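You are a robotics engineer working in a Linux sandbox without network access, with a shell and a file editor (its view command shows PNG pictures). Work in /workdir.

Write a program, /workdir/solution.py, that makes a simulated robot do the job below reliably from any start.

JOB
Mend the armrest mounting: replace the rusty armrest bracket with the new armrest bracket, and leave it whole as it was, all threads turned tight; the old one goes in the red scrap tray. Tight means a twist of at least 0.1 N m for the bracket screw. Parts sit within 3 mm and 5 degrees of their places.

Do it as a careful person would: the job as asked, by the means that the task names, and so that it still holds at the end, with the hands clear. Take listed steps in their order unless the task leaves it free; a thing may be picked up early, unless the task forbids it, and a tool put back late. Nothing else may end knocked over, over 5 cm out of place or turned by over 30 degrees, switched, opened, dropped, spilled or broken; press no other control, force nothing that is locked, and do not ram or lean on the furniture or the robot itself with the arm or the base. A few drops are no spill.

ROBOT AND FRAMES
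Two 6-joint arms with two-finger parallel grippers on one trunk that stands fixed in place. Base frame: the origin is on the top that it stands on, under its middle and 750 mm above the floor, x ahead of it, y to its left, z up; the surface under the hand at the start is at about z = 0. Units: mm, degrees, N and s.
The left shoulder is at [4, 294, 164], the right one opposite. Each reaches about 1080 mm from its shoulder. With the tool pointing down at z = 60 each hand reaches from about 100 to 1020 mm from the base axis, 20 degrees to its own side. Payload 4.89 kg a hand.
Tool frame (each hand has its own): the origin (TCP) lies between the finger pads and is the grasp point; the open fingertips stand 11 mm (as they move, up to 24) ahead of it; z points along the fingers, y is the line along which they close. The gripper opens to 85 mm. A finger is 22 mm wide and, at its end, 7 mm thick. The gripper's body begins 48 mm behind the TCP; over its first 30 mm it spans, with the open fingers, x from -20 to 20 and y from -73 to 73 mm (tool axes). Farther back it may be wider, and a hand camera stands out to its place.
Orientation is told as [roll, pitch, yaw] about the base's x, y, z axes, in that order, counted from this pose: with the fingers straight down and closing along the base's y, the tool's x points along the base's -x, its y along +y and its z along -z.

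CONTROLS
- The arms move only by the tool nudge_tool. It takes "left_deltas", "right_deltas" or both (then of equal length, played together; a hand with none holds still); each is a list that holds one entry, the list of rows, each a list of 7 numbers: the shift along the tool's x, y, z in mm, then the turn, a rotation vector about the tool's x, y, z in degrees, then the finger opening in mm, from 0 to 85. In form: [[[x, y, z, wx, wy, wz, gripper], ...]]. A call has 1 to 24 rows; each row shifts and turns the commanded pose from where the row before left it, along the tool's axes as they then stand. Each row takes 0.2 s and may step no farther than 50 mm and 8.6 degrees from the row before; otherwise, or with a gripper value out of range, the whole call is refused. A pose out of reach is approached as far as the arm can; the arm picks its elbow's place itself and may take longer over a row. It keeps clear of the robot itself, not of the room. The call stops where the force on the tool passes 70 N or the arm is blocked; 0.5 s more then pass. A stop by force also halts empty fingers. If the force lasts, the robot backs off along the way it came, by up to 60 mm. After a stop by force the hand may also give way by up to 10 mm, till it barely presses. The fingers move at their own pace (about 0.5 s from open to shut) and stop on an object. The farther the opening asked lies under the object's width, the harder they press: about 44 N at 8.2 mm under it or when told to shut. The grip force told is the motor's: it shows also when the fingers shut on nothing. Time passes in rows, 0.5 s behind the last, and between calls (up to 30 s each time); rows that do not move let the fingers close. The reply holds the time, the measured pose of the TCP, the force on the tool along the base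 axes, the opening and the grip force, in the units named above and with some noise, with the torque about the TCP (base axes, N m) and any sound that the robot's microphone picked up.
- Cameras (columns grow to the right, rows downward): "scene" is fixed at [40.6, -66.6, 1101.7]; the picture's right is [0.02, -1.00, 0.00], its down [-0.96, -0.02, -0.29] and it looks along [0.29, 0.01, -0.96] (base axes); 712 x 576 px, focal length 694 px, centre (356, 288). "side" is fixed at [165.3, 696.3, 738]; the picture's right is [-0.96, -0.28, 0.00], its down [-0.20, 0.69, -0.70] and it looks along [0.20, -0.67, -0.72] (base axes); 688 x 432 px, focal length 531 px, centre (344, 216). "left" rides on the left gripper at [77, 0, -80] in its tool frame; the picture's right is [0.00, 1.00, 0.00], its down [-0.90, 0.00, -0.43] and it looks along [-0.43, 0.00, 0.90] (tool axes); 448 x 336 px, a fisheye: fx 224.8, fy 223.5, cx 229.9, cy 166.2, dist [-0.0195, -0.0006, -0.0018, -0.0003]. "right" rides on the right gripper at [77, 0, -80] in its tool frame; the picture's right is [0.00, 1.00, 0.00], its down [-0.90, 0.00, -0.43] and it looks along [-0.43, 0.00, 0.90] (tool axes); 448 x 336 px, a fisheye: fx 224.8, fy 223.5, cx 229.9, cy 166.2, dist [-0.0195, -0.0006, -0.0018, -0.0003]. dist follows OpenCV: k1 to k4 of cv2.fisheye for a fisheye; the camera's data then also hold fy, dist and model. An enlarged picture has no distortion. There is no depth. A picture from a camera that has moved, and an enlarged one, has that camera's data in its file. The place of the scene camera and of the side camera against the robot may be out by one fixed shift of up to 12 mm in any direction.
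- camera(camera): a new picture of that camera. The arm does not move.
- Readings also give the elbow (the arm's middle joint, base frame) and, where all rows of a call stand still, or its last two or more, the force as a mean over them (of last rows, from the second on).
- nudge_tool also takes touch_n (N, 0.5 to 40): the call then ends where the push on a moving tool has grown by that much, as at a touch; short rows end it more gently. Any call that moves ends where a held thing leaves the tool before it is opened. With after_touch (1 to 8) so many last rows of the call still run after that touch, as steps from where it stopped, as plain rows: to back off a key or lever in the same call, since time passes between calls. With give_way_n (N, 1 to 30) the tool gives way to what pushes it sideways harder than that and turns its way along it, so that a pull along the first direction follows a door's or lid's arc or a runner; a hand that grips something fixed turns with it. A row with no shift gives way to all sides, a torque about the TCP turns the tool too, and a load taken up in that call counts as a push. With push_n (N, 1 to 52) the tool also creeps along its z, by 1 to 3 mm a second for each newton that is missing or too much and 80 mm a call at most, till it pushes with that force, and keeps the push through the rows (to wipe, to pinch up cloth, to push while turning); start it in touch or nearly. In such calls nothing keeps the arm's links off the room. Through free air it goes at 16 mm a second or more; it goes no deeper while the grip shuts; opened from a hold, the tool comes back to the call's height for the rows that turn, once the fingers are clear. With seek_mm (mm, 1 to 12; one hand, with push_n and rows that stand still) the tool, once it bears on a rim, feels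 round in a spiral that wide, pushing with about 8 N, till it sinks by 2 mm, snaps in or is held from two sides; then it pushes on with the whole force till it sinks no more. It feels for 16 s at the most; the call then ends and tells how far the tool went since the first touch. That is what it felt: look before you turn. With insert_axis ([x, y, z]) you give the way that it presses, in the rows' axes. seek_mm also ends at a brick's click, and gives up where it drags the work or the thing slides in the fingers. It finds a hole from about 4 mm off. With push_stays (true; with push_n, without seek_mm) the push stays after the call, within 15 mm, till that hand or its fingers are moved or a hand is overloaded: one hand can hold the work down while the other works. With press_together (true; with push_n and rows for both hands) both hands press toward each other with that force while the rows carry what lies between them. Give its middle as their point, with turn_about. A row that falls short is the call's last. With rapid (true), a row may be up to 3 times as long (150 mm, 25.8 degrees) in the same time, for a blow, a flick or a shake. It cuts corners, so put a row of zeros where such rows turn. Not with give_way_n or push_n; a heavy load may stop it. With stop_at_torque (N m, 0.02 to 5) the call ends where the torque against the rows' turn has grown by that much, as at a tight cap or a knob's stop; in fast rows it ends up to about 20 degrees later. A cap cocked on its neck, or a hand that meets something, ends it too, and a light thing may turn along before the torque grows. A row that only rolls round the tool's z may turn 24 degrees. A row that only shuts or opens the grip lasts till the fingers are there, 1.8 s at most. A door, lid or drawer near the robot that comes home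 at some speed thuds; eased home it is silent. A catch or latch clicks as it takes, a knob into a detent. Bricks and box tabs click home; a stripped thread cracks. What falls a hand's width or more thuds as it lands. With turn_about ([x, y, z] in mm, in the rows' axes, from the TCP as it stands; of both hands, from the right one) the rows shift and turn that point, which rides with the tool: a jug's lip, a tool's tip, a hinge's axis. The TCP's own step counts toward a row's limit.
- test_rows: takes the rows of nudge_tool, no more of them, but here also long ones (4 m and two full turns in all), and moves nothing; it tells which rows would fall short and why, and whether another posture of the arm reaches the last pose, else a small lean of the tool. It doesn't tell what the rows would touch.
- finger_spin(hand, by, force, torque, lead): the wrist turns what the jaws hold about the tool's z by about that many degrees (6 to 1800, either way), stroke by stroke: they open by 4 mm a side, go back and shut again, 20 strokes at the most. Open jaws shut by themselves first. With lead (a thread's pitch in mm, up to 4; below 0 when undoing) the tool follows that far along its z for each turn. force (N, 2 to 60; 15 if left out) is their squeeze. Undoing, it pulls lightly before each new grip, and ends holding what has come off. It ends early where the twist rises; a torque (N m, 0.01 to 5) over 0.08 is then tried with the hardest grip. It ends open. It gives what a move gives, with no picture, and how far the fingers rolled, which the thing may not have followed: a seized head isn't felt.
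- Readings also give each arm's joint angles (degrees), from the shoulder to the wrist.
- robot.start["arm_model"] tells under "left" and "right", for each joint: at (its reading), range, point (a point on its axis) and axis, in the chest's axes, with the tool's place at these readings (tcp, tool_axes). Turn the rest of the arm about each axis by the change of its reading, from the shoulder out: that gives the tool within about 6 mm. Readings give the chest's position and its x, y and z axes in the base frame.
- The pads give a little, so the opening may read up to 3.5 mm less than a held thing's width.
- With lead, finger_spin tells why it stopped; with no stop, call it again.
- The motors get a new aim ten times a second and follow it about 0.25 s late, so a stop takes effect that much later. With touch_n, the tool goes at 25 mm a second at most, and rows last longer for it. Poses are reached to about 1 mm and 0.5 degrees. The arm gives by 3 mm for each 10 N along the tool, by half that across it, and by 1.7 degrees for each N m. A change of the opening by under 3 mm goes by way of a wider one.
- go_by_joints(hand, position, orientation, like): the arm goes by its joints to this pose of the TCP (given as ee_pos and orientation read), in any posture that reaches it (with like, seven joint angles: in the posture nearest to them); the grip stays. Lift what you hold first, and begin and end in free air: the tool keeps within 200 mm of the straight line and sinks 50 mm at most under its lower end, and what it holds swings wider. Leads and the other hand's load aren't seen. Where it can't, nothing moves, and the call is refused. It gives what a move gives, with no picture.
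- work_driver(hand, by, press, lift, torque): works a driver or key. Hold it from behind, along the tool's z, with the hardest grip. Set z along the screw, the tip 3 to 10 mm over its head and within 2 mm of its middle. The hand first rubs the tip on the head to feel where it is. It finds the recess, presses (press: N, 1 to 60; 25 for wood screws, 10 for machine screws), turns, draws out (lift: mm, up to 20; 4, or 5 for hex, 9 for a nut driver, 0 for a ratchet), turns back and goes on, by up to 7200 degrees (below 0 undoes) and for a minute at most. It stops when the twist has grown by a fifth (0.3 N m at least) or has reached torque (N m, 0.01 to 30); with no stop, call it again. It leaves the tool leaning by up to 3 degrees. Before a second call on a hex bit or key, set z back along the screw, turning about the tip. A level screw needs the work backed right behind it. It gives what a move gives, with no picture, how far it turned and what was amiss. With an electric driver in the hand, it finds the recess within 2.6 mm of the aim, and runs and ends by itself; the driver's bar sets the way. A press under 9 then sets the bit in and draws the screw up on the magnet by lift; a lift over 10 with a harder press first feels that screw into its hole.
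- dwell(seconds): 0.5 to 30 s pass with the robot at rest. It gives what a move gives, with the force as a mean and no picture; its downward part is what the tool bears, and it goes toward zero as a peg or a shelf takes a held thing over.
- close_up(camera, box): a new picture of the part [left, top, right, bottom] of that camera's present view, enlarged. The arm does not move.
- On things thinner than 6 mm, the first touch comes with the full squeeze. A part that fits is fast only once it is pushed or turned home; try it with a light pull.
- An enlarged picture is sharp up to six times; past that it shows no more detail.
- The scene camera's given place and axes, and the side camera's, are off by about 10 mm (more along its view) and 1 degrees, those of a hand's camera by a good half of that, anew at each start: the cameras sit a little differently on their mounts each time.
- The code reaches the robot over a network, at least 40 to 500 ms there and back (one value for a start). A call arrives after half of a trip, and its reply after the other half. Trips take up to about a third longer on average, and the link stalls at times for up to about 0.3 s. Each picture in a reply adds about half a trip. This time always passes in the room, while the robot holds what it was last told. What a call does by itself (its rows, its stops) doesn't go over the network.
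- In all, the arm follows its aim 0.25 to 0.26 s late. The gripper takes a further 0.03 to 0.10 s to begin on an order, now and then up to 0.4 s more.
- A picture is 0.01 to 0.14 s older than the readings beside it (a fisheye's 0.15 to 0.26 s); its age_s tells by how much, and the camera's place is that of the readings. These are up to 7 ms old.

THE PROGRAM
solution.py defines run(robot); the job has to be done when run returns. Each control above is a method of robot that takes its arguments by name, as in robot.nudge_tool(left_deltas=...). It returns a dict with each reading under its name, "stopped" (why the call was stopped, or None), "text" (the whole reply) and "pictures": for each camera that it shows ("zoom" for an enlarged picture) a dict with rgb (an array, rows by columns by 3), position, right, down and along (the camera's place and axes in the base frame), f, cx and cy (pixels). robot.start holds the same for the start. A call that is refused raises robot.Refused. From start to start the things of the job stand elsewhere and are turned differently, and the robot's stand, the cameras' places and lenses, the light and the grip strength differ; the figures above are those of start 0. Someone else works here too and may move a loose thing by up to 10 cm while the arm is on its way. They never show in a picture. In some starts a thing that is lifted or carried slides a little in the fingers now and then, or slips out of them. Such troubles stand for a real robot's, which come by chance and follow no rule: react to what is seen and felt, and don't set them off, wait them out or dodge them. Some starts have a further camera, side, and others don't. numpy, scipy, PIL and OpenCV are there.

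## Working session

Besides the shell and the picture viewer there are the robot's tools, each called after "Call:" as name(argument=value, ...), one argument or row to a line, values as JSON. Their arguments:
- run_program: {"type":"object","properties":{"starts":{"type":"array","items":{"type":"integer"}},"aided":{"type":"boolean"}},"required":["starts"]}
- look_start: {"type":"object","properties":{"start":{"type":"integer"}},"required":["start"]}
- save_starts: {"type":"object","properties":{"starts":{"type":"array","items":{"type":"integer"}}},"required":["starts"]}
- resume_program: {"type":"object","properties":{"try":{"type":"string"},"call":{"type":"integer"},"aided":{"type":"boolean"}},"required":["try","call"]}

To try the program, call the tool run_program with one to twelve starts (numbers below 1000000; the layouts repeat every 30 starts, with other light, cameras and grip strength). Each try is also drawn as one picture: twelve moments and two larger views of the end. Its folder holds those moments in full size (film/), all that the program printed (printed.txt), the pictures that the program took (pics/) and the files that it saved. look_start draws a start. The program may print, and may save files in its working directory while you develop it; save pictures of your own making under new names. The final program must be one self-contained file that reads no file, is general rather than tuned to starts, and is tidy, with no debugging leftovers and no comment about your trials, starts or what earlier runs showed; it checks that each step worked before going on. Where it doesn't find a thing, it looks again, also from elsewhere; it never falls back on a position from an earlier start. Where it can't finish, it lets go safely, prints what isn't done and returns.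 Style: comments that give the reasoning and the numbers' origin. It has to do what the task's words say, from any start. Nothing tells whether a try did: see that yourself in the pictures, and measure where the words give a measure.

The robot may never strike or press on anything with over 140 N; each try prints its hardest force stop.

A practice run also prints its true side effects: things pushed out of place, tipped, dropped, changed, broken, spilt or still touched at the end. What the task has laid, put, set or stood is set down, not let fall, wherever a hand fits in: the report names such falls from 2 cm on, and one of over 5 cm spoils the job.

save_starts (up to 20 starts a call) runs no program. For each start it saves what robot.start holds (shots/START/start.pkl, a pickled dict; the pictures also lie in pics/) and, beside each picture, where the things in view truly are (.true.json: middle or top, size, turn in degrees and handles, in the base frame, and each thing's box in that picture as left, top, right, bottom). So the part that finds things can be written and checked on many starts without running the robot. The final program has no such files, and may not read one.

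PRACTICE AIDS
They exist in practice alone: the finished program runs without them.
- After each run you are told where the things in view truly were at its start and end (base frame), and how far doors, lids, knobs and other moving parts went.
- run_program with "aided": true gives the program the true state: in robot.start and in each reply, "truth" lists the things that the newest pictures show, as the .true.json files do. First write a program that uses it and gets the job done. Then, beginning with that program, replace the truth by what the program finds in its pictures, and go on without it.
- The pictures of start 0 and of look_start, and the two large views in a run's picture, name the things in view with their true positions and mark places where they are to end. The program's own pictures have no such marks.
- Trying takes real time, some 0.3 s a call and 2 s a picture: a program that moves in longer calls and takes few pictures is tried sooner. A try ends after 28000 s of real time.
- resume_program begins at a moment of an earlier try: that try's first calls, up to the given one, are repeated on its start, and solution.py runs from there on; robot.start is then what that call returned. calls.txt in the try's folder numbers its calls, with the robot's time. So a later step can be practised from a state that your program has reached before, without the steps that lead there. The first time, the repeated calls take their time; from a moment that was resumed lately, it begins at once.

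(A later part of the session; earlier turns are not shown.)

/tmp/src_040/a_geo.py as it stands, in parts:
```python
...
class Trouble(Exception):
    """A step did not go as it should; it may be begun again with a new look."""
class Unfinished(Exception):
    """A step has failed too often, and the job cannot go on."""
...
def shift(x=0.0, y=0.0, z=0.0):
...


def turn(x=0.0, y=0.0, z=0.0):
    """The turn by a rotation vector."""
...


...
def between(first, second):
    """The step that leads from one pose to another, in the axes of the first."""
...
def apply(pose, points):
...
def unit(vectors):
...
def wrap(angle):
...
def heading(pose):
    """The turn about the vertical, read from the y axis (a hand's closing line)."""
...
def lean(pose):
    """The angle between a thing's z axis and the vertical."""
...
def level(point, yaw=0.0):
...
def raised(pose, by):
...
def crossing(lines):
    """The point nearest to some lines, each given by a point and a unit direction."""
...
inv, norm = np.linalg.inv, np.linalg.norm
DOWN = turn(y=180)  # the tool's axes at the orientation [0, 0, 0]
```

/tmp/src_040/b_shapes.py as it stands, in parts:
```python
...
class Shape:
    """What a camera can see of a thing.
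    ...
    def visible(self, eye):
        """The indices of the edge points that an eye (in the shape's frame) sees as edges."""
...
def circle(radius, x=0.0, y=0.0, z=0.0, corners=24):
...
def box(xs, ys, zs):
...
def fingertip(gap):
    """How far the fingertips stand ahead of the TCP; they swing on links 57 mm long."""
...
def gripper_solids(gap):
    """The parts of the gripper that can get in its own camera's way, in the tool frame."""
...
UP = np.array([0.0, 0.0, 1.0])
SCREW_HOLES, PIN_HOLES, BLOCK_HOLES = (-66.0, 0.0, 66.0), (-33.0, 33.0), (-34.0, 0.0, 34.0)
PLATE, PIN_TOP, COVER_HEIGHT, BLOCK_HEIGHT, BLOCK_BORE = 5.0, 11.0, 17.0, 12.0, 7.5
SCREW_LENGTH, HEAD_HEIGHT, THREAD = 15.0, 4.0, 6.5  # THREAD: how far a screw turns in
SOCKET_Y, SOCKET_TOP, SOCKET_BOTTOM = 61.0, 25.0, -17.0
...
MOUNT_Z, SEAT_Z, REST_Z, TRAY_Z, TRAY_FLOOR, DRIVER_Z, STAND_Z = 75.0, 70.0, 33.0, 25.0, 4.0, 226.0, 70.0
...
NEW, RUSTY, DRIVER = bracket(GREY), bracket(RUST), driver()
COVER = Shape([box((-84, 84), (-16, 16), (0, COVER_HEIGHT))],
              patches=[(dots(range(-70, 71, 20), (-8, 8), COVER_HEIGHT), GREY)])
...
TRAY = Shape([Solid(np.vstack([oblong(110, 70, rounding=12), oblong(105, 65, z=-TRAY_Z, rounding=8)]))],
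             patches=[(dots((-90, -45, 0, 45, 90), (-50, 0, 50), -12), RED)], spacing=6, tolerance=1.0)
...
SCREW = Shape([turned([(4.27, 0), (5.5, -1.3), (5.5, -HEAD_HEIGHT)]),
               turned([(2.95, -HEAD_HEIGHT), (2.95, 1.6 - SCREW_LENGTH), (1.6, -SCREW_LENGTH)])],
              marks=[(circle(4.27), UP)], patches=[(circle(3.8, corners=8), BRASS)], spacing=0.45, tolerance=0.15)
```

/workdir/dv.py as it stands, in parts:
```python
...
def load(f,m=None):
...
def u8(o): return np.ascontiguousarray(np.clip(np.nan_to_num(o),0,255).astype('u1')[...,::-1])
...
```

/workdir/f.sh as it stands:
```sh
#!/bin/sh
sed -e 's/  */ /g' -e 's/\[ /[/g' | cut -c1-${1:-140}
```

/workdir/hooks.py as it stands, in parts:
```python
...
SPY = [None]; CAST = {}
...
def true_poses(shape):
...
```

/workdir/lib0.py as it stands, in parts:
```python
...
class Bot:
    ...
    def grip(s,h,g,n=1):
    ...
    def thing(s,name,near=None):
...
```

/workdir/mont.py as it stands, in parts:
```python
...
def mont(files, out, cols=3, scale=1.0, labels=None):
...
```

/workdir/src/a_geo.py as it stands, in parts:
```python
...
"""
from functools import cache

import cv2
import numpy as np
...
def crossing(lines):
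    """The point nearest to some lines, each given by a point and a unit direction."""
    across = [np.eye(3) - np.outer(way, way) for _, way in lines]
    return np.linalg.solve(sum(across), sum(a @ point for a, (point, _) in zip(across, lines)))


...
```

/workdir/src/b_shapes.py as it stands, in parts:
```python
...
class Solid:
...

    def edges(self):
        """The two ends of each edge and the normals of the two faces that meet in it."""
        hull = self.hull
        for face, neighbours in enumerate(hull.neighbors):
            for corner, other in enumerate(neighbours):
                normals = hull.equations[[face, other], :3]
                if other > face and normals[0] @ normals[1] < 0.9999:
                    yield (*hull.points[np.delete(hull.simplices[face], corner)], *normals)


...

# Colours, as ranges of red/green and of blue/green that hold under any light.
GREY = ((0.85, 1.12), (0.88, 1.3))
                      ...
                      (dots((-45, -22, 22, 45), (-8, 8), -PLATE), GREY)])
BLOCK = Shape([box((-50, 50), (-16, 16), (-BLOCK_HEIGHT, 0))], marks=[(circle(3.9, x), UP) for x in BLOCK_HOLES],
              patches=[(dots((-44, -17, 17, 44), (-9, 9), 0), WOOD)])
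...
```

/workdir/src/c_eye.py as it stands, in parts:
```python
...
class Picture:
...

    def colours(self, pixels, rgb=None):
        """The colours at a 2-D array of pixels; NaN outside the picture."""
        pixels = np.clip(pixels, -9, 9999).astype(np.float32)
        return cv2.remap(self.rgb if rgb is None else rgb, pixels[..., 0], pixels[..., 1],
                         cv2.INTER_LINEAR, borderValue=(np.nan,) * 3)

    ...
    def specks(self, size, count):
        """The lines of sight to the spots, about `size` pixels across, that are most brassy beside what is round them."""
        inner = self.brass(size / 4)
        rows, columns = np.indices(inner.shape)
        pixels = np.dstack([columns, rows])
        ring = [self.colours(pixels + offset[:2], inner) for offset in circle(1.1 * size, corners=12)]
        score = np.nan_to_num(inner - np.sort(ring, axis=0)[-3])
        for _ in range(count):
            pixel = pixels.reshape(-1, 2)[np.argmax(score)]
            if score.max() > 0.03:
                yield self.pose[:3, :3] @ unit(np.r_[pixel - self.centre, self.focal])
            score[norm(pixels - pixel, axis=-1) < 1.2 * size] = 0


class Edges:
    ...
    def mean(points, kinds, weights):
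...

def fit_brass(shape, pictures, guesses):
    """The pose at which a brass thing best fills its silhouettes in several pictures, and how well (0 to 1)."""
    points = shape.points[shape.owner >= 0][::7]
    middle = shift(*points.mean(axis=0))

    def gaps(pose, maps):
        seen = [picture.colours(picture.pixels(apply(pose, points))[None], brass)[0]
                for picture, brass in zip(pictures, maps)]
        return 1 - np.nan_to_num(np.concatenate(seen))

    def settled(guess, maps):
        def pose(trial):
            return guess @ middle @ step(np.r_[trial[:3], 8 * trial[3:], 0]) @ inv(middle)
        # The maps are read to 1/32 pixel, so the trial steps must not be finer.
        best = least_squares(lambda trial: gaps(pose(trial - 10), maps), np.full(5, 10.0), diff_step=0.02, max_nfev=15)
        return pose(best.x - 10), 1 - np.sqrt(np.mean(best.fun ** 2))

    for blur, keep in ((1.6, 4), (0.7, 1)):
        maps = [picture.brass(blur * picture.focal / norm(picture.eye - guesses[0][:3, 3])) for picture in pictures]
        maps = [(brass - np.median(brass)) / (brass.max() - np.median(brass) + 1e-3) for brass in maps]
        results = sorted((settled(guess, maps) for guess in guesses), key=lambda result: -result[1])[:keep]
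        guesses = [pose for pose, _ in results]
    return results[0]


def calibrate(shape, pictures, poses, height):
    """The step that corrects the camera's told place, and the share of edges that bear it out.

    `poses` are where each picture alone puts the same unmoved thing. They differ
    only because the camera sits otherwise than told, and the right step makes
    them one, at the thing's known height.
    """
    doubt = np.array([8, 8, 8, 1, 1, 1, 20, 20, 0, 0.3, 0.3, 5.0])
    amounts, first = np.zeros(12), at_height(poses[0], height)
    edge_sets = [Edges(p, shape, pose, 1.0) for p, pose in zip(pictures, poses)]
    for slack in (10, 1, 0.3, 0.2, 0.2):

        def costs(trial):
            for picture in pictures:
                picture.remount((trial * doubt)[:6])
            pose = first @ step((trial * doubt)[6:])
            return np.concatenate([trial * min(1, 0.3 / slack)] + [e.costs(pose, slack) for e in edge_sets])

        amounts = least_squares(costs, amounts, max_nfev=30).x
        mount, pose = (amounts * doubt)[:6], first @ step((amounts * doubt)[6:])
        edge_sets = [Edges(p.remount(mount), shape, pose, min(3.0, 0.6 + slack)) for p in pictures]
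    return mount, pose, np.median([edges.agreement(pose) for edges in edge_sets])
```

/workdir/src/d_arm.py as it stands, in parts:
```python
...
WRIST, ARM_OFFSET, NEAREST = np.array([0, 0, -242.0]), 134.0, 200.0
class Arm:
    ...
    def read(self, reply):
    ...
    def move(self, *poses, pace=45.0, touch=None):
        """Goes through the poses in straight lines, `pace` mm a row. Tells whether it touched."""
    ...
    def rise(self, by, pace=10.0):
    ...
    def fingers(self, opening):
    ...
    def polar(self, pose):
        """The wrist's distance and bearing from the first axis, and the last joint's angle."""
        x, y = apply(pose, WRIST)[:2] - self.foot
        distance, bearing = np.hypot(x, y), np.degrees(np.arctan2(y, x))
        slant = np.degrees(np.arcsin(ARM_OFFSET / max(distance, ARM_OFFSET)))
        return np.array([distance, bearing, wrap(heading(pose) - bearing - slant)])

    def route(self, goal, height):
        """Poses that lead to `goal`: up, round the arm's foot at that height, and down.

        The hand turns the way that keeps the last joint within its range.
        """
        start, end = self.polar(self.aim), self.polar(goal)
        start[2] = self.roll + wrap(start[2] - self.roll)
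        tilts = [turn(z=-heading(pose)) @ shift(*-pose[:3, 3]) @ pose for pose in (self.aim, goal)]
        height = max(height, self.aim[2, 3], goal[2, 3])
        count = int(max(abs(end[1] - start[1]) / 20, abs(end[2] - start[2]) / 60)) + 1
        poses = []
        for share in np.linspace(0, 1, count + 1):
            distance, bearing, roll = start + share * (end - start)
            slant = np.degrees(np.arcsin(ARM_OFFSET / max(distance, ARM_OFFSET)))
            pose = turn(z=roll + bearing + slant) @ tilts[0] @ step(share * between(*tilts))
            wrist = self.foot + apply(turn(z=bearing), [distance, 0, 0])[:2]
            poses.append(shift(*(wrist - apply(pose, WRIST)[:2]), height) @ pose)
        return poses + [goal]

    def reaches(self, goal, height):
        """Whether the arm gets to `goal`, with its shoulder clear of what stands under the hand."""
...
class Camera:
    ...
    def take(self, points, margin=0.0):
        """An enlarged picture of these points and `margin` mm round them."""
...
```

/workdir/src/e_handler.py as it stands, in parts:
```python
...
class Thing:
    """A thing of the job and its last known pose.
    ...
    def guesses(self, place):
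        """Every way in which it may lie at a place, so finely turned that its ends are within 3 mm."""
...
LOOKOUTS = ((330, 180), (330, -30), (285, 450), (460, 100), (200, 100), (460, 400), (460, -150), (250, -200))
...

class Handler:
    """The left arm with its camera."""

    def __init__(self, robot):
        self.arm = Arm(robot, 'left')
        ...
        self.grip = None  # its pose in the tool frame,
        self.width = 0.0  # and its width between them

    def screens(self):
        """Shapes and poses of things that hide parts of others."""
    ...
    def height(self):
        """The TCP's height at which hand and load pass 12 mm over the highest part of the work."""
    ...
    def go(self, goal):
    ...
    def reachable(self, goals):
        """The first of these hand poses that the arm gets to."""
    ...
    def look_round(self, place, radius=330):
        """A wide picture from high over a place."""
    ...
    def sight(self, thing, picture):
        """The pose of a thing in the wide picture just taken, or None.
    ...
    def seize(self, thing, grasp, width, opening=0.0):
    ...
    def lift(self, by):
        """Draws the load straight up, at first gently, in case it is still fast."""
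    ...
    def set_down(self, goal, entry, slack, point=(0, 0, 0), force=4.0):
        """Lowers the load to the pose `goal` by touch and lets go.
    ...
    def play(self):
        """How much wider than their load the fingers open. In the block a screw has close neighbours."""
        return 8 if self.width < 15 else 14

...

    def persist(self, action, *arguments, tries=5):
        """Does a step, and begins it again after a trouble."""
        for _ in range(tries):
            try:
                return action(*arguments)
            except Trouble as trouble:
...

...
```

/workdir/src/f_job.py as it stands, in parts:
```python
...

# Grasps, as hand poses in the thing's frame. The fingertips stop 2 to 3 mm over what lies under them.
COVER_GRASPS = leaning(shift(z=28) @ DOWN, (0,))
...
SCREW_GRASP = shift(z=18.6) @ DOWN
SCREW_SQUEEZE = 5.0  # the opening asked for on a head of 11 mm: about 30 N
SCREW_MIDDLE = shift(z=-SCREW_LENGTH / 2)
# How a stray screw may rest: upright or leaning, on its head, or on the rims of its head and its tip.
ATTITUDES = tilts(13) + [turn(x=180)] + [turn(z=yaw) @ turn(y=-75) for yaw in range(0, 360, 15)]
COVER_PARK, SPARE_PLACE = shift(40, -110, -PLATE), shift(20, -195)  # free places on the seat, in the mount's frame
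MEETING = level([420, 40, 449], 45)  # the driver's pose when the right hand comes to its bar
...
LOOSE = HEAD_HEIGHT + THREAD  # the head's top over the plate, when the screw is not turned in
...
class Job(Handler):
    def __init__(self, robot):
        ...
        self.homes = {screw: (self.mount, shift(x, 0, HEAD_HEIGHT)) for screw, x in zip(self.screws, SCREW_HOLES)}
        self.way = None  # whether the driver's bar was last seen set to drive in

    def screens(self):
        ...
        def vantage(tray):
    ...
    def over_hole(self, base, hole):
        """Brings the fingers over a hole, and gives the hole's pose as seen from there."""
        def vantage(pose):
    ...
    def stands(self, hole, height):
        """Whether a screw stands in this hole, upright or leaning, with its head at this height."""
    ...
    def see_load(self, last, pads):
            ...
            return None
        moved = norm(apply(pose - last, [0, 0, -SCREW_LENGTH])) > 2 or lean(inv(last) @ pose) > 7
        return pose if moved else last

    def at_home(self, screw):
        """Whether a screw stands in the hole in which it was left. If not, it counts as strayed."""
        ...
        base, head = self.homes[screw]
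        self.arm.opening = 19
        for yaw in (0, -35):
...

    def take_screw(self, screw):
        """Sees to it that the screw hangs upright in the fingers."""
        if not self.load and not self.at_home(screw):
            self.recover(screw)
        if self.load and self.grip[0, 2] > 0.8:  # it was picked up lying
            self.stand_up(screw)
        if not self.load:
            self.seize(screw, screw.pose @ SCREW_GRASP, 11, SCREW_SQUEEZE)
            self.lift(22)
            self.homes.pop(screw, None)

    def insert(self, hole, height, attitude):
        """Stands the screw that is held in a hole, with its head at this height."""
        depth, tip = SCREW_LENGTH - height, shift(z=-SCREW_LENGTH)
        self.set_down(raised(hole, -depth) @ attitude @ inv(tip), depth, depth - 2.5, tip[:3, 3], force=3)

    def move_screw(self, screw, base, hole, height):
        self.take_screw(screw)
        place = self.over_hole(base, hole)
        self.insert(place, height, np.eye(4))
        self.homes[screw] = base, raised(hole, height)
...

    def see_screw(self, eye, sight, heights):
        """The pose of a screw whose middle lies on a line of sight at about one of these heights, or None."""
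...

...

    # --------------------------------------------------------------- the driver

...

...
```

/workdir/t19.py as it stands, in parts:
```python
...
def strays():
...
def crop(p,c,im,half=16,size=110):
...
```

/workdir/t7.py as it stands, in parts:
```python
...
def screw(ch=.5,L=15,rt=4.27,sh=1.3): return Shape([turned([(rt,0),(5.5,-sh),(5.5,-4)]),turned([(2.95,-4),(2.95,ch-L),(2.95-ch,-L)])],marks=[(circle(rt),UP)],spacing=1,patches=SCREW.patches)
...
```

View /workdir/v/a.png

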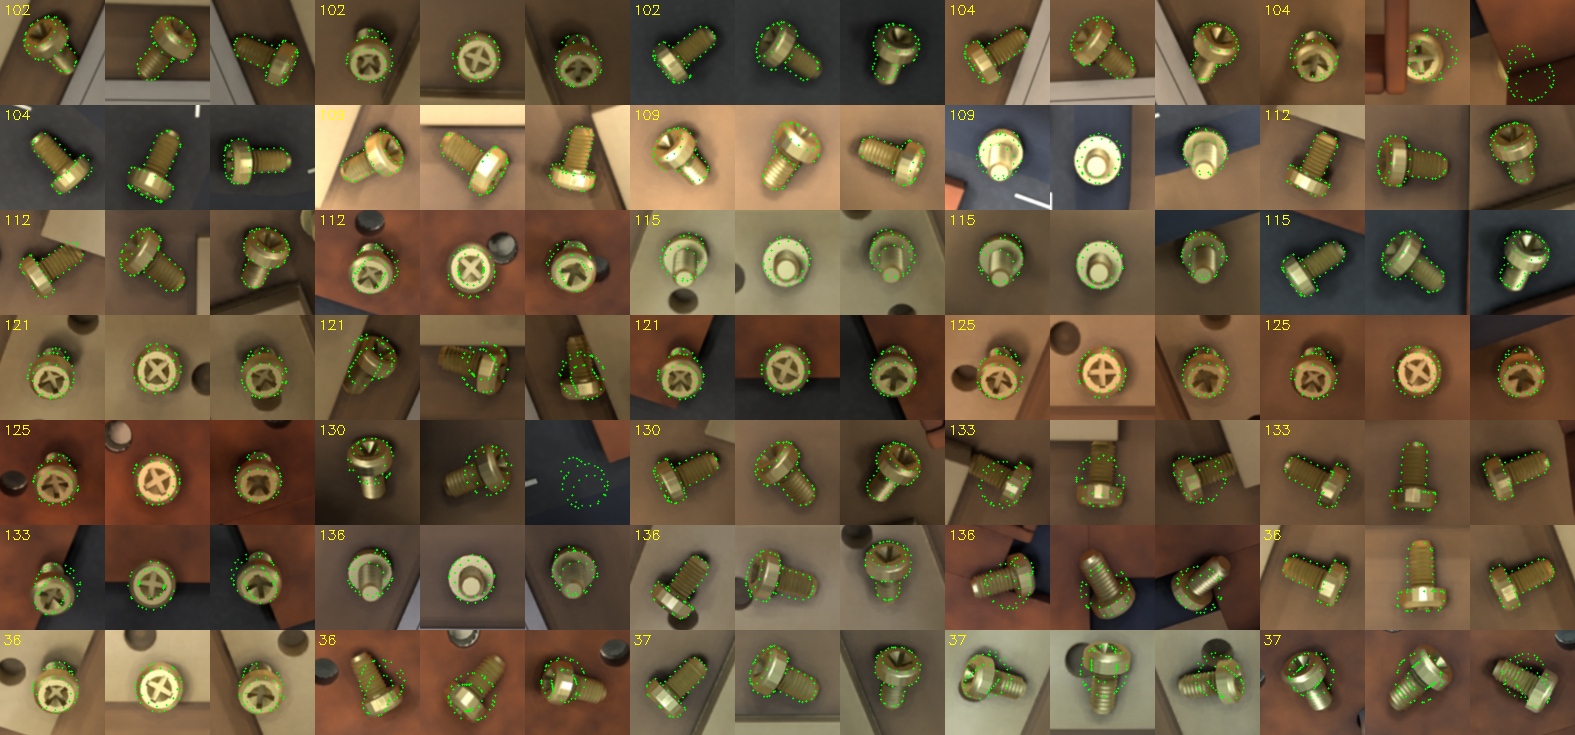

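```bash
cd /workdir; python3 - <<'E'
c='src/c_eye.py'; s=open(c).read()
a=s.index('def fit_brass('); b=s.index('def calibrate(')
s=s[:a]+'''def match_brass(shape, pictures, guesses, radius):
    """The guess, shifted by up to `radius`, whose silhouettes cover most brass in the pictures, or None.

    Brass in a silhouette counts for it and anything else against it, so a pose can neither leave brass out nor
    take background in. The lines of sight to the best place in each picture then cross at the thing.
    """
    origin, covers, lines = guesses[0][:3, 3], [], []
    for picture in pictures:
        scale = picture.focal / norm(picture.eye - origin)
        brass = picture.brass(0.4 * scale)
        pixels = np.dstack(np.indices(brass.shape)[::-1])
        near = norm(pixels - picture.pixels(origin), axis=-1) < radius * scale
        ground, peak = np.median(brass), max(0.25, brass[near].max(initial=0))
        brass = np.minimum((brass - ground) / (peak - ground + 1e-3), 1) - 0.45
        half = int(scale * norm(shape.points, axis=1).max())
        for guess in guesses:
            mask = np.zeros((2 * half + 1,) * 2, np.float32)
            for solid in shape.solids:
                corners = picture.pixels(apply(guess, solid.hull.points)) - picture.pixels(guess[:3, 3]) + half
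                cv2.fillConvexPoly(mask, cv2.convexHull(corners.round().astype(np.int32)), 1.0)
            cover = np.where(near, cv2.filter2D(brass, -1, mask) / scale ** 2, -99)
            covers.append(cover.max())
            lines.append((picture.eye, picture.sight(pixels.reshape(-1, 2)[np.argmax(cover)])))
    covers = np.reshape(covers, (len(pictures), -1))
    clear = np.flatnonzero(covers.max(axis=1) > 0.5 * covers.max())  # in the others something hides it
    best = np.argmax(covers[clear].sum(axis=0))
    DBG[:]=[covers.max(axis=1).round(), np.sort(covers[clear].mean(axis=0))[::-1][[0,3]].round(1), covers[clear].mean(axis=0)[:2].round(1)]
    if len(clear) < 2 or covers.max() < 20:
        return None
    return shift(*(crossing([lines[k * len(guesses) + best] for k in clear]) - guesses[best][:3, 3])) @ guesses[best]
DBG=[]

'''+s[b:]
s=s.replace("yield self.pose[:3, :3] @ unit(np.r_[pixel - self.centre, self.focal])","yield self.sight(pixel)")
s=s.replace('''    def colours(self, pixels''','''    def sight(self, pixel):
        return self.pose[:3, :3] @ unit(np.r_[pixel - self.centre, self.focal])

    def colours(self, pixels''')
open(c,'w').write(s)
E
cat > t20.py <<'E'
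from t19 import *
import time,sys
ATT=[np.eye(4),turn(x=180)]+[turn(z=y)@turn(y=-75) for y in range(0,360,10)]
S=strays(); ims=[];lab=[]; E=[]; rng=np.random.default_rng(0)
for name,c,tilt,P in S:
    m=c+rng.normal(0,[1,1,4]); t0=time.time()
    T=match_brass(SCREW,P[2:5],[shift(*m)@a@shift(z=7.5) for a in ATT],15)
    if T is None: print(name,c,'NONE',DBG); continue
    e=apply(T,[0,0,-7.5])-c; E.append(e)
    print(name[5:],c.astype(int),e.round(1),'tilt %d/%.0f'%(tilt,lean(T)),*DBG)
    for p in P[2:6:3]+P[3:4]:
        im=u8(p.rgb); 
        for u in p.pixels(apply(T,SCREW.points[SCREW.visible(apply(inv(T),p.eye))][::4])): cv2.circle(im,tuple(np.round(u).astype(int).tolist()),1,(0,255,0),-1)
        ims.append(crop(p,c,im,13,105)); lab.append(name[5:] if p is P[2] else '')
print(np.mean(E,0),np.std(E,0),time.time()-t0); mont(ims,'v/a.png',15,1,lab)
E
python3 t20.py | ./f.sh
```

```text
102 [492 219 4] [0.3 0.7 -0.2] tilt 74/75 [52. 48. 55.] [51.7 43.4] [38.2 38.4]
102 [437 156 8] [0.3 0.8 -0. ] tilt 0/0 [44. 47. 51.] [47.5 37.1] [47.5 44.4]
102 [373 -47 74] [1. 1.1 0.1] tilt 74/75 [42. 50. 51.] [47.7 41.1] [33.1 33.9]
104 [469 157 4] [0.2 1. 0.4] tilt 75/75 [41. 49. 53.] [48. 38.1] [34.3 35.2]
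104 [387 31 8] [-0.4 2. 2.2] tilt 0/0 [48. -15. 31.] [38.8 29.6] [38.8 37.8]
104 [476 -29 74] [1.1 0.2 0.7] tilt 74/75 [45. 50. 48.] [47.7 40.9] [29.9 30.3]
109 [439 53 4] [0.2 -0.7 -0.1] tilt 74/75 [45. 39. 37.] [40.5 32.1] [28.1 26.6]
109 [485 -3 4] [1. -0.6 -0.7] tilt 75/75 [30. 38. 36.] [34.7 29. ] [25.2 25.5]
109 [448 -58 78] [0.9 -0.5 0.3] tilt 180/180 [22. 39. 34.] [31.8 19.3] [28.9 31.8]
112 [463 128 4] [1.2 -0.7 0. ] tilt 75/75 [42. 52. 52.] [48.2 38.7] [31.8 32.2]
112 [456 131 4] [0.7 -0.4 -0.2] tilt 74/75 [42. 54. 58.] [51.3 39.9] [35.4 36.5]
112 [474 -2 83] [1. -0.3 -0.8] tilt 0/0 [31. 37. 36.] [34.9 21.7] [34.9 32.7]
115 [411 154 20] [0.5 -0.4 -0.7] tilt 180/180 [31. 44. 43.] [39.4 31. ] [37. 39.4]
115 [445 32 8] [1.1 -0.6 -0.5] tilt 180/180 [32. 43. 42.] [39.1 27.2] [35.2 39.1]
115 [430 -81 74] [0.9 0.2 0.4] tilt 74/75 [38. 43. 47.] [42.6 33.7] [28.1 28.8]
121 [461 178 20] [-0.3 0.1 0.2] tilt 0/0 [42. 50. 49.] [46.2 40.6] [46.2 45.2]
121 [486 167 4] [-0.6 -0.4 0.4] tilt 74/75 [54. 50. 34.] [46.1 40.5] [36.1 34.3]
121 [489 -4 83] [-0.4 -0.3 -0.1] tilt 0/0 [39. 44. 41.] [41.2 26.9] [41.2 38.7]
125 [471 65 20] [0.6 -0.3 -0.9] tilt 0/0 [42. 49. 48.] [46.2 38.5] [46.2 44. ]
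125 [480 -20 8] [0.4 -0.2 -0.8] tilt 0/0 [44. 51. 51.] [48.2 36.6] [48.2 45.8]
125 [413 -85 83] [1. -0.3 -0.7] tilt 0/0 [32. 37. 34.] [34.5 21.8] [34.5 32.7]
130 [511 -38 4] [1.1 0.2 -0.4] tilt 74/75 [47. -24. 55.] [51.1 43.9] [39. 40.8]
130 [450 25 4] [1.3 0.5 -0. ] tilt 74/75 [43. 52. 54.] [49.7 40.4] [35.4 35.5]
133 [439 136 4] [0.1 -0.5 0.1] tilt 74/75 [40. 42. 37.] [39.4 33.4] [25. 25.9]
133 [399 -8 4] [0.8 -1.1 0. ] tilt 75/75 [38. 42. 47.] [42.3 34.6] [25.5 25.6]
133 [441 -92 83] [0.5 -1.6 -0.2] tilt 0/0 [32. 38. 36.] [35.1 22. ] [35.1 31.6]
136 [463 208 8] [1.1 -0.4 -0.1] tilt 180/180 [39. 45. 47.] [43.8 29.4] [40.2 43.8]
136 [411 168 16] [0.9 -0.9 0.4] tilt 74/75 [47. 54. 56.] [52.4 44.4] [39.2 40.7]
136 [379 32 77] [1. -0.4 0.6] tilt 107/75 [34. 33. 33.] [31.7 28.9] [25.5 25.9]
36 [494 163 4] [-0.1 0.5 -0.3] tilt 74/75 [39. 41. 50.] [43.3 33.3] [23.3 23.9]
36 [475 111 20] [0.7 0.2 -0.9] tilt 0/0 [40. 47. 48.] [45.3 36.6] [45.3 43.2]
36 [350 -41 79] [0.9 0.5 0.3] tilt 75/75 [32. 33. 32.] [32.4 26.3] [17.5 18. ]
37 [441 219 4] [-0.6 -0.2 0. ] tilt 74/75 [40. 48. 53.] [47.1 38.1] [30.7 32.3]
37 [469 161 16] [-0.4 0.1 -0.4] tilt 74/75 [46. 49. 48.] [47.9 42.2] [38.2 37.1]
37 [419 11 79] [0. -0.5 0.4] tilt 74/75 [15. 29. 24.] [22.7 19. ] [13.2 14. ]
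[0.51 -0.09 -0.04] [0.55 0.67 0.58] 0.6847829818725586
```

View /workdir/v/a.png

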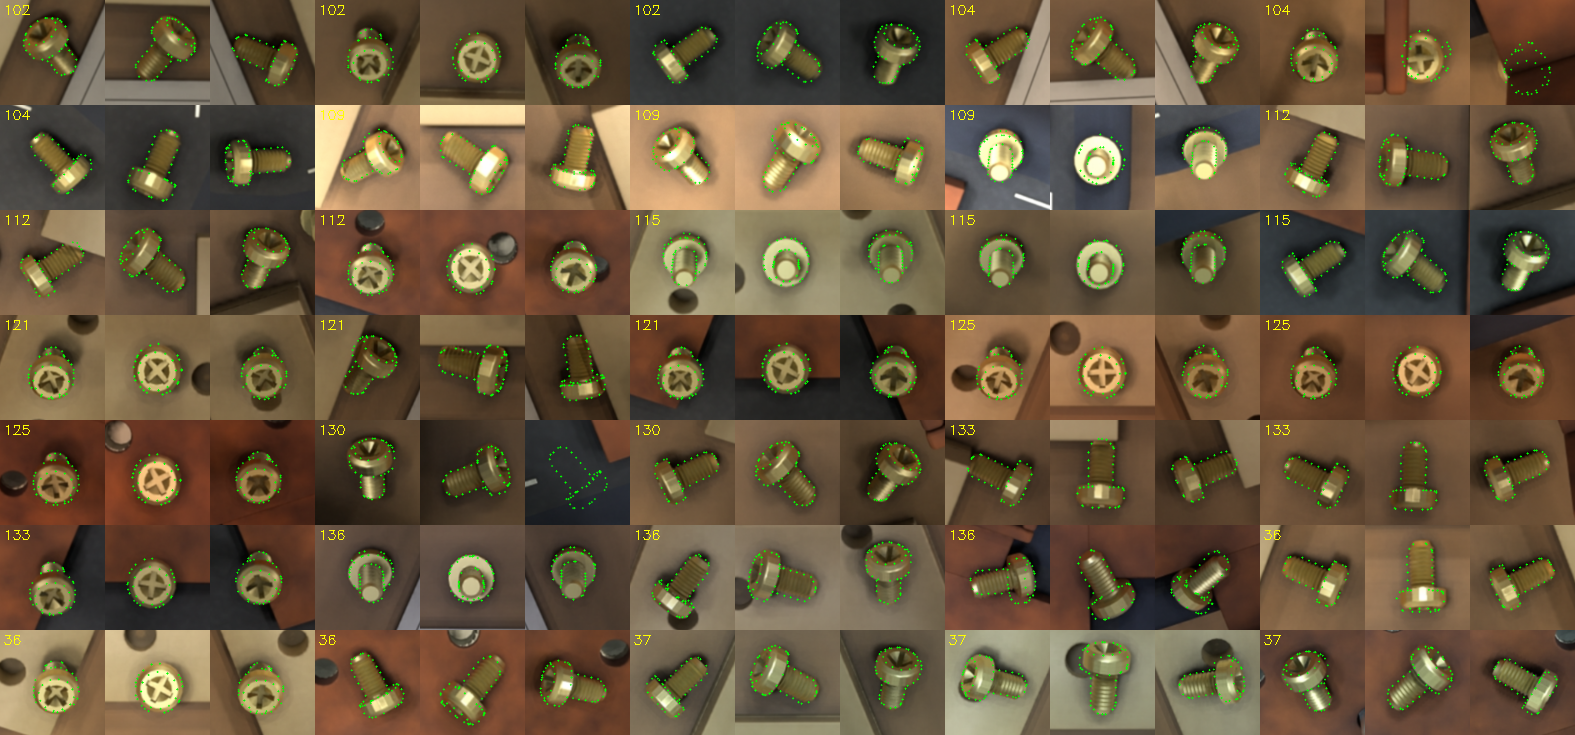

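```bash
cd /workdir; cat > ik.py <<'E'
from dv import *
st=pickle.load(open('shots/0/start.pkl','rb')); M=st['arm_model']['left']
at,P,A=np.array(M['at']),np.array(M['point'],float),np.array(M['axis'],float); T0=np.eye(4); T0[:3,3]=M['tcp']; T0[:3,:3]=np.array(M['tool_axes']).T
C=shift(*st['chest position'])
def fk(q):
    T=C.copy(); pts=[]
    for k in range(7):
        pts.append(apply(T,P[k])); T=T@shift(*P[k])@turn(*(A[k]*(q[k]-at[k])))@shift(*-P[k])
    return T@T0,np.array(pts)
def ik(goal,q):
    fr=[0,1,3,4,5,6]
    def f(x): qq=q.copy(); qq[fr]=x; return between(goal,fk(qq)[0])*[1,1,1,5,5,5]
    r=least_squares(f,q[fr]); q=q.copy(); q[fr]=r.x; return q,norm(r.fun)
if __name__=='__main__':
    print(M['range'],fk(at)[1].round())
    for hole in ((239,5),(339,-95)):
      for yaw in (130,-20,-45,-70,-90,-110,-135):
        q=at.copy(); s=fk(q)[0]
        for u in np.linspace(0,1,12):
            g=level(np.array([*hole,100])*u+s[:3,3]*(1-u),yaw*u)@turn(y=65*u)@DOWN; q,e=ik(g,q)
        print(hole,yaw,q.round(),round(e),fk(q)[1][3:].round().tolist())
E
python3 ik.py | ./f.sh 200
```

```text
[[-170.0, 170.0], [-95.0, 112.0], [0.0, 0.0], [2.0, 164.0], [-66.0, 273.0], [-170.0, 170.0], [-175.0, 175.0]] [[60. 420. 164.]
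 [4. 294. 164.]
 [4. 294. 164.]
 [67. 409. 589.]
 [426. 250. 600.]
 [374. 134. 600.]
 [465. 93. 500.]]
(239, 5) 130 [49. 40. 0. 155. 261. 89. 179.] 0 [[235.0, 209.0, 489.0], [166.0, 289.0, 112.0], [70.0, 205.0, 112.0], [156.0, 104.0, 160.0]]
(239, 5) -20 [39. 35. 0. 90. 61. 72. 8.] 0 [[242.0, 261.0, 514.0], [491.0, 56.0, 292.0], [411.0, -42.0, 292.0], [360.0, -39.0, 160.0]]
(239, 5) -45 [48. 39. 0. 82. 56. 87. 1.] 0 [[234.0, 216.0, 494.0], [460.0, -34.0, 293.0], [366.0, -119.0, 293.0], [330.0, -86.0, 160.0]]
(239, 5) -70 [56. 40. 0. 80. 56. 102. -6.] 0 [[207.0, 188.0, 489.0], [396.0, -94.0, 292.0], [290.0, -165.0, 292.0], [283.0, -116.0, 160.0]]
(239, 5) -90 [62. 39. 0. 83. 59. 115. -12.] 0 [[176.0, 182.0, 497.0], [330.0, -114.0, 291.0], [217.0, -173.0, 291.0], [239.0, -124.0, 160.0]]
(239, 5) -110 [68. 35. 0. 91. 67. 127. -21.] 0 [[143.0, 192.0, 514.0], [262.0, -105.0, 287.0], [144.0, -152.0, 287.0], [195.0, -116.0, 160.0]]
(239, 5) -135 [74. 28. 0. 105. 87. 142. -37.] 0 [[108.0, 228.0, 541.0], [187.0, -48.0, 274.0], [65.0, -83.0, 274.0], [148.0, -86.0, 160.0]]
(339, -95) 130 [47. 38. 0. 136. 238. 88. 179.] 0 [[231.0, 225.0, 501.0], [263.0, 190.0, 112.0], [169.0, 104.0, 112.0], [256.0, 4.0, 160.0]]
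(339, -95) -20 [40. 53. 0. 57. 46. 72. 9.] 0 [[312.0, 195.0, 422.0], [594.0, -44.0, 292.0], [511.0, -141.0, 292.0], [460.0, -139.0, 160.0]]
(339, -95) -45 [47. 59. 0. 45. 39. 88. 1.] 0 [[301.0, 148.0, 385.0], [559.0, -133.0, 293.0], [465.0, -219.0, 293.0], [430.0, -186.0, 160.0]]
(339, -95) -70 [54. 59. 0. 43. 39. 104. -7.] 0 [[268.0, 119.0, 380.0], [492.0, -191.0, 292.0], [388.0, -266.0, 292.0], [383.0, -216.0, 160.0]]
(339, -95) -90 [59. 56. 0. 51. 45. 118. -14.] 0 [[233.0, 114.0, 404.0], [424.0, -209.0, 290.0], [315.0, -273.0, 290.0], [339.0, -224.0, 160.0]]
(339, -95) -110 [64. 49. 0. 64. 57. 131. -24.] 0 [[195.0, 128.0, 442.0], [353.0, -195.0, 285.0], [239.0, -251.0, 285.0], [295.0, -216.0, 160.0]]
(339, -95) -135 [68. 40. 0. 85. 85. 146. -45.] 0 [[154.0, 166.0, 492.0], [273.0, -132.0, 267.0], [155.0, -179.0, 267.0], [248.0, -186.0, 160.0]]
```

```bash
cd /workdir; python3 - <<'E'
def sub(f,a,b):
    s=open(f).read(); assert s.count(a)==1,(f,a); open(f,'w').write(s.replace(a,b))
c='src/c_eye.py'; s=open(c).read()
a=s.index('    DBG[:]='); b=s.index('def calibrate(')
s=s[:a]+'''    if len(clear) < 2 or covers.max() < 15:  # mm2; a screw gives 30 to 55
        return None
    place, miss = crossing([lines[k * len(guesses) + best] for k in clear])
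    return shift(*(place - guesses[best][:3, 3])) @ guesses[best] if miss < 2.5 else None


'''+s[b:]
s=s.replace('''        """The lines of sight to the spots, about `size` pixels across, that are most brassy beside what is round them."""''','''        """The lines of sight to the spots, about `size` pixels across, that are more brassy than most round them."""''')
open(c,'w').write(s)
sub('src/a_geo.py','''    """The point nearest to some lines, each given by a point and a unit direction."""
''','''    """The point nearest to some lines (each a point and a unit direction), and by how much they miss it."""
''')
sub('src/a_geo.py','''    return np.linalg.solve(sum(across), sum(a @ point for a, (point, _) in zip(across, lines)))
''','''    place = np.linalg.solve(sum(across), sum(a @ point for a, (point, _) in zip(across, lines)))
    return place, max(norm(np.cross(place - point, way)) for point, way in lines)


def bearing(vector):
    return np.degrees(np.arctan2(vector[1], vector[0]))
''')
sub('src/d_arm.py','''        x, y = apply(pose, WRIST)[:2] - self.foot
        distance, bearing = np.hypot(x, y), np.degrees(np.arctan2(y, x))
        slant = np.degrees(np.arcsin(ARM_OFFSET / max(distance, ARM_OFFSET)))
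        return np.array([distance, bearing, wrap(heading(pose) - bearing - slant)])
''','''        out = apply(pose, WRIST)[:2] - self.foot
        slant = np.degrees(np.arcsin(ARM_OFFSET / max(norm(out), ARM_OFFSET)))
        return np.array([norm(out), bearing(out), wrap(heading(pose) - bearing(out) - slant)])
''')
s=open('src/d_arm.py').read()
s=s.replace('distance, bearing, roll = start','distance, angle, roll = start').replace('turn(z=roll + bearing + slant)','turn(z=roll + angle + slant)').replace('turn(z=bearing), [distance','turn(z=angle), [distance'); open('src/d_arm.py','w').write(s)
b='src/b_shapes.py'
sub(b,'''    def edges(self):
''','''    def holds(self, points, margin):
        """Which points lie in this body or within `margin` of its faces."""
        return np.all(points @ self.planes[:, :3].T + self.planes[:, 3] < margin, axis=1)

    def edges(self):
''')
sub(b,'''# Colours, as ranges''','''@cache
def hand_points(gap):
    """Points on the edges of the gripper and of its camera's housing, in the tool frame."""
    return Shape(gripper_solids(gap) + [box((55, 100), (-25, 25), (-110, -60))], spacing=5).points


# Colours, as ranges''')
sub(b,'''BLOCK = Shape(''','''SEAT = Shape([box((-200, 200), (-335, 25), (-MOUNT_Z, -PLATE))], spacing=50)  # in the mount's frame
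BLOCK = Shape(''')
h='src/e_handler.py'
sub(h,'''        for _ in range(tries):
            try:
                return action''','''        for self.attempt in range(tries):
            try:
                return action''')
sub(h,'*arguments, tries=5)','*arguments, tries=7)')
sub(h,'''        self.width = 0.0  # and its width between them
''','''        self.width = 0.0  # and its width between them
        self.attempt = 0  # how often the present step has failed
''')
f='src/f_job.py'; s=open(f).read()
a=s.index('    def take_screw(self'); b=s.index('    def insert(self')
s=s[:a]+'''    def take_screw(self, screw):
        """Sees to it that the screw hangs upright in the fingers."""
        if self.load and self.attempt >= 2:  # it sits badly, so it is better taken anew
            self.lay_out()
        for _ in range(5):
            if not self.load and self.at_home(screw):
                self.seize(screw, screw.pose @ SCREW_GRASP, 11, SCREW_SQUEEZE)
                self.lift(22)
                del self.homes[screw]
            elif not self.load:
                self.recover(screw)
            if lean(DOWN @ self.grip) < 20:
                return
            if lean(STAND_UP @ self.grip) < 22 and apply(self.grip, SCREW_TIP)[0] < -16:  # 5 mm past the pads
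                self.stand_up(screw)
            else:
                self.lay_out()
        raise Trouble('the screw has not come upright')

'''+s[b:]
a=s.index('    def see_screw(self'); b=s.index('    # --------------------------------------------------------------- the driver')
s=s[:a]+'''    def brass_spots(self, screw):
        """Places where wide looks from two sides agree on a speck of brass that is none of the other screws."""
        others = np.array([pose[:3, 3] for shape, pose in self.screens() if shape is SCREW]).reshape(-1, 3)
        last, earlier = screw.pose[:2, 3], []
        for place in [last + side for side in ((0, 0), (0, 120), (-90, -60), (80, 60), (0, 240))] + list(LOOKOUTS):
            picture = self.look_round(place, 220)
            size = 11 * picture.focal / (picture.eye[2] - SEAT_Z / 2)
            lines = [(picture.eye, sight) for sight in picture.specks(size, 7)
                     if all(norm(np.cross(others - picture.eye, sight), axis=1) > 9)]
            for line, other in product(lines, earlier):
                if norm(np.cross(line[1], other[1])) > 0.12:  # else the crossing tells no height
                    spot, miss = crossing([line, other])
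                    if miss < 2 and -12 < spot[2] < MOUNT_Z + SOCKET_TOP + 15:
                        yield spot
            earlier += lines

    def find_stray(self, screw):
        self.arm.opening, tried = 60, []
        for spot in self.brass_spots(screw):
            if any(norm(spot - other) < 12 for other in tried):
                continue
            tried.append(spot)
            pictures = []
            for yaw in (-75, 0, 75):
                goal = self.camera.vantage(spot, max(230, 240 - spot[2]), yaw, 27)
                if self.arm.reaches(goal, self.height()):
                    self.go(goal)
                    pictures.append(self.camera.take(spot, 24))
            guesses = [shift(*spot) @ attitude @ shift(z=SCREW_LENGTH / 2) for attitude in ATTITUDES]
            pose = match_brass(SCREW, pictures, guesses, 15) if pictures else None
            if pose is not None:
                return pose
        raise Unfinished('a screw is lost')

    def clashes(self, grasp, width):
        """How many points of the hand would meet the things that are known, on its way down to a grasp."""
        points = np.vstack([apply(raised(grasp, z), hand_points(width + SCREW_PLAY)) for z in (3, 30, 60, 90)])
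        things = [(thing.shape, thing.pose) for thing in (self.mount, self.block, self.cover, self.new, self.tray)]
        return sum(np.sum(solid.holds(apply(inv(pose), points), 1.5))
                   for shape, pose in things + self.screens() + [(SEAT, self.mount.pose)] for solid in shape.solids)

    def recover(self, screw):
        """Finds a stray screw and picks it up as it stands or lies, by a grasp that has room."""
        screw.pose = self.find_stray(screw)
        grasps = sorted(stray_grasps(screw.pose), key=lambda choice: self.clashes(*choice))
        for grasp, width in grasps[self.fumbles:]:
            if self.arm.reaches(grasp, self.height()):
                self.fumbles += 1
                self.arm.opening = width + SCREW_PLAY
                self.go(raised(grasp, 40))
                if lean(screw.pose) < 1:  # a screw that is round has no heading of its own
                    screw.pose = level(screw.pose[:3, 3], heading(grasp))
                self.seize(screw, grasp, width, max(0.0, width - 6.0))
                self.lift(25)
                self.fumbles = 0
                return
        raise Unfinished('a screw lies out of reach')

    def lay_out(self):
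        """Lays the screw that is held in the middle of the seat, its tip away from the robot."""
        arm, on_head = self.arm, self.grip[2, 2] > 0.7
        way = np.array([0, 1, 0]) if on_head else -self.grip[:3, 2]  # where the tip will point, in the tool frame
        place = (self.mount.pose @ SPARE_PLACE)[:3, 3]
        hands = [level(place, yaw) @ DOWN for yaw in sorted(range(-150, 121, 15), key=abs)]
        hand = self.reachable(raised(hand, 50) for hand in sorted(hands, key=lambda hand: -round(hand[0, :3] @ way, 1)))
        self.go(hand)
        arm.move(raised(hand, -35), pace=2, touch=3)
        arm.fingers(self.width + SCREW_PLAY)
        self.load.pose, self.load = arm.pose @ self.grip, None
        if on_head:  # a finger tips it over
            arm.move(arm.aim @ shift(y=18), pace=2)
        arm.rise(50)

    def stand_up(self, screw):
        """Stands a screw that is held lying in the bracket's near hole, which is free while one is on its way.

        The hand leans over, camera up and away from the shoulder, so that the wrist stays high.
        """
        hole = shift(SCREW_HOLES[0])
        place = self.over_hole(self.mount, hole)
        self.arm.rise(90, pace=30)
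        hand = self.reachable(raised(place, 20) @ turn(z=yaw) @ STAND_UP @ shift(z=-20) for yaw in (-90, -70, -110, -45))
        held = hand @ self.grip
        self.insert(place, LOOSE, shift(*-held[:3, 3]) @ held)
        self.homes[screw] = self.mount, raised(hole, LOOSE)
        self.arm.rise(90, pace=30)

'''+s[b:]
a=s.index('SCREW_MIDDLE ='); b=s.index('COVER_PARK,')
s=s[:a]+'''SCREW_TIP = (0, 0, -SCREW_LENGTH)
# How a stray screw may rest: on its tip, on its head, or on the rims of both.
ATTITUDES = [np.eye(4), turn(x=180)] + [turn(z=yaw) @ turn(y=-75) for yaw in range(0, 360, 10)]
# As far as the gripper's body can lean over the seat. A hole takes the 12 degrees that a lying screw then still leans.
STAND_UP = turn(y=63) @ DOWN
'''+s[b:]
s=s.replace('''# Grasps, as hand poses''','''def stray_grasps(pose):
    """Hand poses that take a screw at this pose, each with the width that it meets, the handiest first.

    The first for a lying screw takes its head by the pads' corner, so that the shank sticks out, away from the camera.
    """
    head, middle, tip = apply(pose, [(0, 0, -2.5), (0, 0, -SCREW_LENGTH / 2), SCREW_TIP])
    leans = [(0, 0), (0, -6), (0, 6), (25, -6), (-25, 6)]  # the hand's lean, and its shift along the pads
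    if 40 < lean(pose) < 140:
        along, leans = bearing(tip - head), leans[1::-1] + leans[2:]
        holds = [(head, along + yaw, 11) for yaw in (0, 180)] + [(middle, along + yaw, 15) for yaw in (90, 270)]
    else:
        point, width = (head, 11) if lean(pose) < 40 else (tip - 1.5 * UP, 6)
        holds = [(point, yaw, width) for yaw in (0, -45, 45, -90, 90)]
    # The camera never points ahead, where the leaflet stands.
    return [(level(point, yaw) @ turn(y=angle) @ shift(aside, 0, fingertip(width) - 4) @ DOWN, width)
            for angle, aside in leans for point, yaw, width in holds if abs(wrap(yaw)) < 96]


# Grasps, as hand poses''')
s=s.replace('''        self.way = None  # whether''','''        self.fumbles = 0  # how many grasps at a stray screw have failed in a row
        self.way = None  # whether''')
s=s.replace("apply(pose - last, [0, 0, -SCREW_LENGTH])","apply(pose - last, SCREW_TIP)")
s=s.replace('''        depth, tip = SCREW_LENGTH - height, shift(z=-SCREW_LENGTH)
        self.set_down(raised(hole, -depth) @ attitude @ inv(tip), depth, depth - 2.5, tip[:3, 3], force=3)''','''        depth = SCREW_LENGTH - height
        self.set_down(raised(hole, -depth) @ attitude @ shift(z=SCREW_LENGTH), depth, depth - 2.5, SCREW_TIP, force=3)''')
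s=s.replace("self.arm.opening = 19","self.arm.opening = 11 + SCREW_PLAY")
open(f,'w').write(s)
sub(h,'''        """How much wider than their load the fingers open. In the block a screw has close neighbours."""
        return 8 if self.width < 15 else 14''','''        """How much wider than their load the fingers open."""
        return SCREW_PLAY if self.width <= SCREW_LENGTH else 14''')
sub(h,'''

class Handler:''','''SCREW_PLAY = 8  # how much wider than a screw the fingers open; in the block it has close neighbours


class Handler:''')
sub('src/a_geo.py','from functools import cache\n','from functools import cache\nfrom itertools import product\n')
E
cat >> hooks.py <<'E'
_match = match_brass
def match_brass(shape, pictures, guesses, radius):
    pose = _match(shape, pictures, guesses, radius); s = SPY[0]; ref = pose if pose is not None else guesses[0]
    T = sorted(true_poses(shape), key=lambda o: norm(apply(ref, o[1]) - o[0]))
    print('   p%03d' % s.n, 'BRASS', 'OK' if pose is not None else 'NONE', ref[:3, 3], 'tilt %.0f' % lean(ref), 'to %.0f' % bearing(-ref[:3, 2]), 'err %s tilt %s' % (apply(ref, T[0][1]) - T[0][0], T[0][2].get('tilt')) if T else '')
    return pose
def _say(name):
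    f = getattr(Job, name)
    def g(self, *a): print('    --', name, 't', SPY[0].last['t'], 'call', SPY[0].calls); return f(self, *a)
    setattr(Job, name, g)
for _n in ('recover', 'lay_out', 'stand_up'): _say(_n)
E
./mk.sh; awk 'length>120' src/*.py; python3 - <<'E'
from dv import *
import time,types
j=Job.__new__(Job); j.mount=Thing('',RUSTY,[0]); j.mount.pose=level([355,-45,75]); j.homes={}
for n,sh,p in (('block',BLOCK,level([415,140,12],-90)),('cover',COVER,level([395,-155,70])),('new',NEW,level([173,100,33])),('tray',TRAY,level([282,284,25]))):
    t=Thing('',sh,[0]); t.pose=p; setattr(j,n,t)
for pose in (level([387,31,15]),level([438,150,6.3],90)@turn(y=-75),level([445,150,6.3],180)@turn(y=-75),level([420,-5,6.3],30)@turn(y=-75),level([410,154,12])@turn(x=180),level([370,-73,76.3],10)@turn(y=-75)):
    t0=time.time(); G=stray_grasps(pose); C=[j.clashes(*g) for g in G]; k=int(np.argmin(C)); print(C,'->',G[k][1],round(heading(G[k][0])),round(180-lean(G[k][0])),'%.1fs'%(time.time()-t0))
    g=inv(G[0][0])@pose; print('   first: standup',round(lean(STAND_UP@g)),apply(g,SCREW_TIP))
E
```

```text
1628 solution.py
        hand = self.reachable(raised(place, 20) @ turn(z=yaw) @ STAND_UP @ shift(z=-20) for yaw in (-90, -70, -110, -45))
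[np.int64(88), np.int64(108), np.int64(48), np.int64(88), np.int64(88), np.int64(90), np.int64(95), np.int64(65), np.int64(81), np.int64(103), np.int64(47), np.int64(103), np.int64(25), np.int64(104), np.int64(81), np.int64(43), np.int64(119), np.int64(7), np.int64(149), np.int64(71), np.int64(87), np.int64(104), np.int64(145), np.int64(71), np.int64(203)] -> 11 45 25 0.1s
   first: standup 63 [ 0.   0.  32.8]
[np.int64(24), np.int64(24), np.int64(26), np.int64(24), np.int64(24), np.int64(18), np.int64(24), np.int64(24), np.int64(0), np.int64(20), np.int64(20), np.int64(22), np.int64(20), np.int64(20), np.int64(8)] -> 15 0 0 0.0s
   first: standup 12 [-18.07   0.    23.54]
[np.int64(22), np.int64(24), np.int64(24), np.int64(14), np.int64(24), np.int64(24), np.int64(0), np.int64(24), np.int64(24), np.int64(14), np.int64(24), np.int64(24), np.int64(0), np.int64(24), np.int64(24)] -> 11 0 0 0.0s
   first: standup 138 [ 6.07 -0.   23.54]
[np.int64(215), np.int64(73), np.int64(162), np.int64(107), np.int64(125), np.int64(144), np.int64(151), np.int64(157), np.int64(331), np.int64(116)] -> 15 -60 0 0.0s
   first: standup 12 [-18.07   0.    23.54]
[np.int64(0), np.int64(0), np.int64(0), np.int64(0), np.int64(0), np.int64(0), np.int64(0), np.int64(0), np.int64(0), np.int64(0), np.int64(0), np.int64(0), np.int64(0), np.int64(0), np.int64(0), np.int64(0), np.int64(0), np.int64(0), np.int64(0), np.int64(0), np.int64(0), np.int64(0), np.int64(0), np.int64(0), np.int64(0)] -> 6 0 0 0.1s
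   first: standup 117 [-0.    0.   18.75]
[np.int64(16), np.int64(25), np.int64(16), np.int64(19), np.int64(20), np.int64(11), np.int64(9), np.int64(13), np.int64(11), np.int64(15)] -> 11 10 25 0.0s
   first: standup 12 [-18.07   0.    23.54]
```

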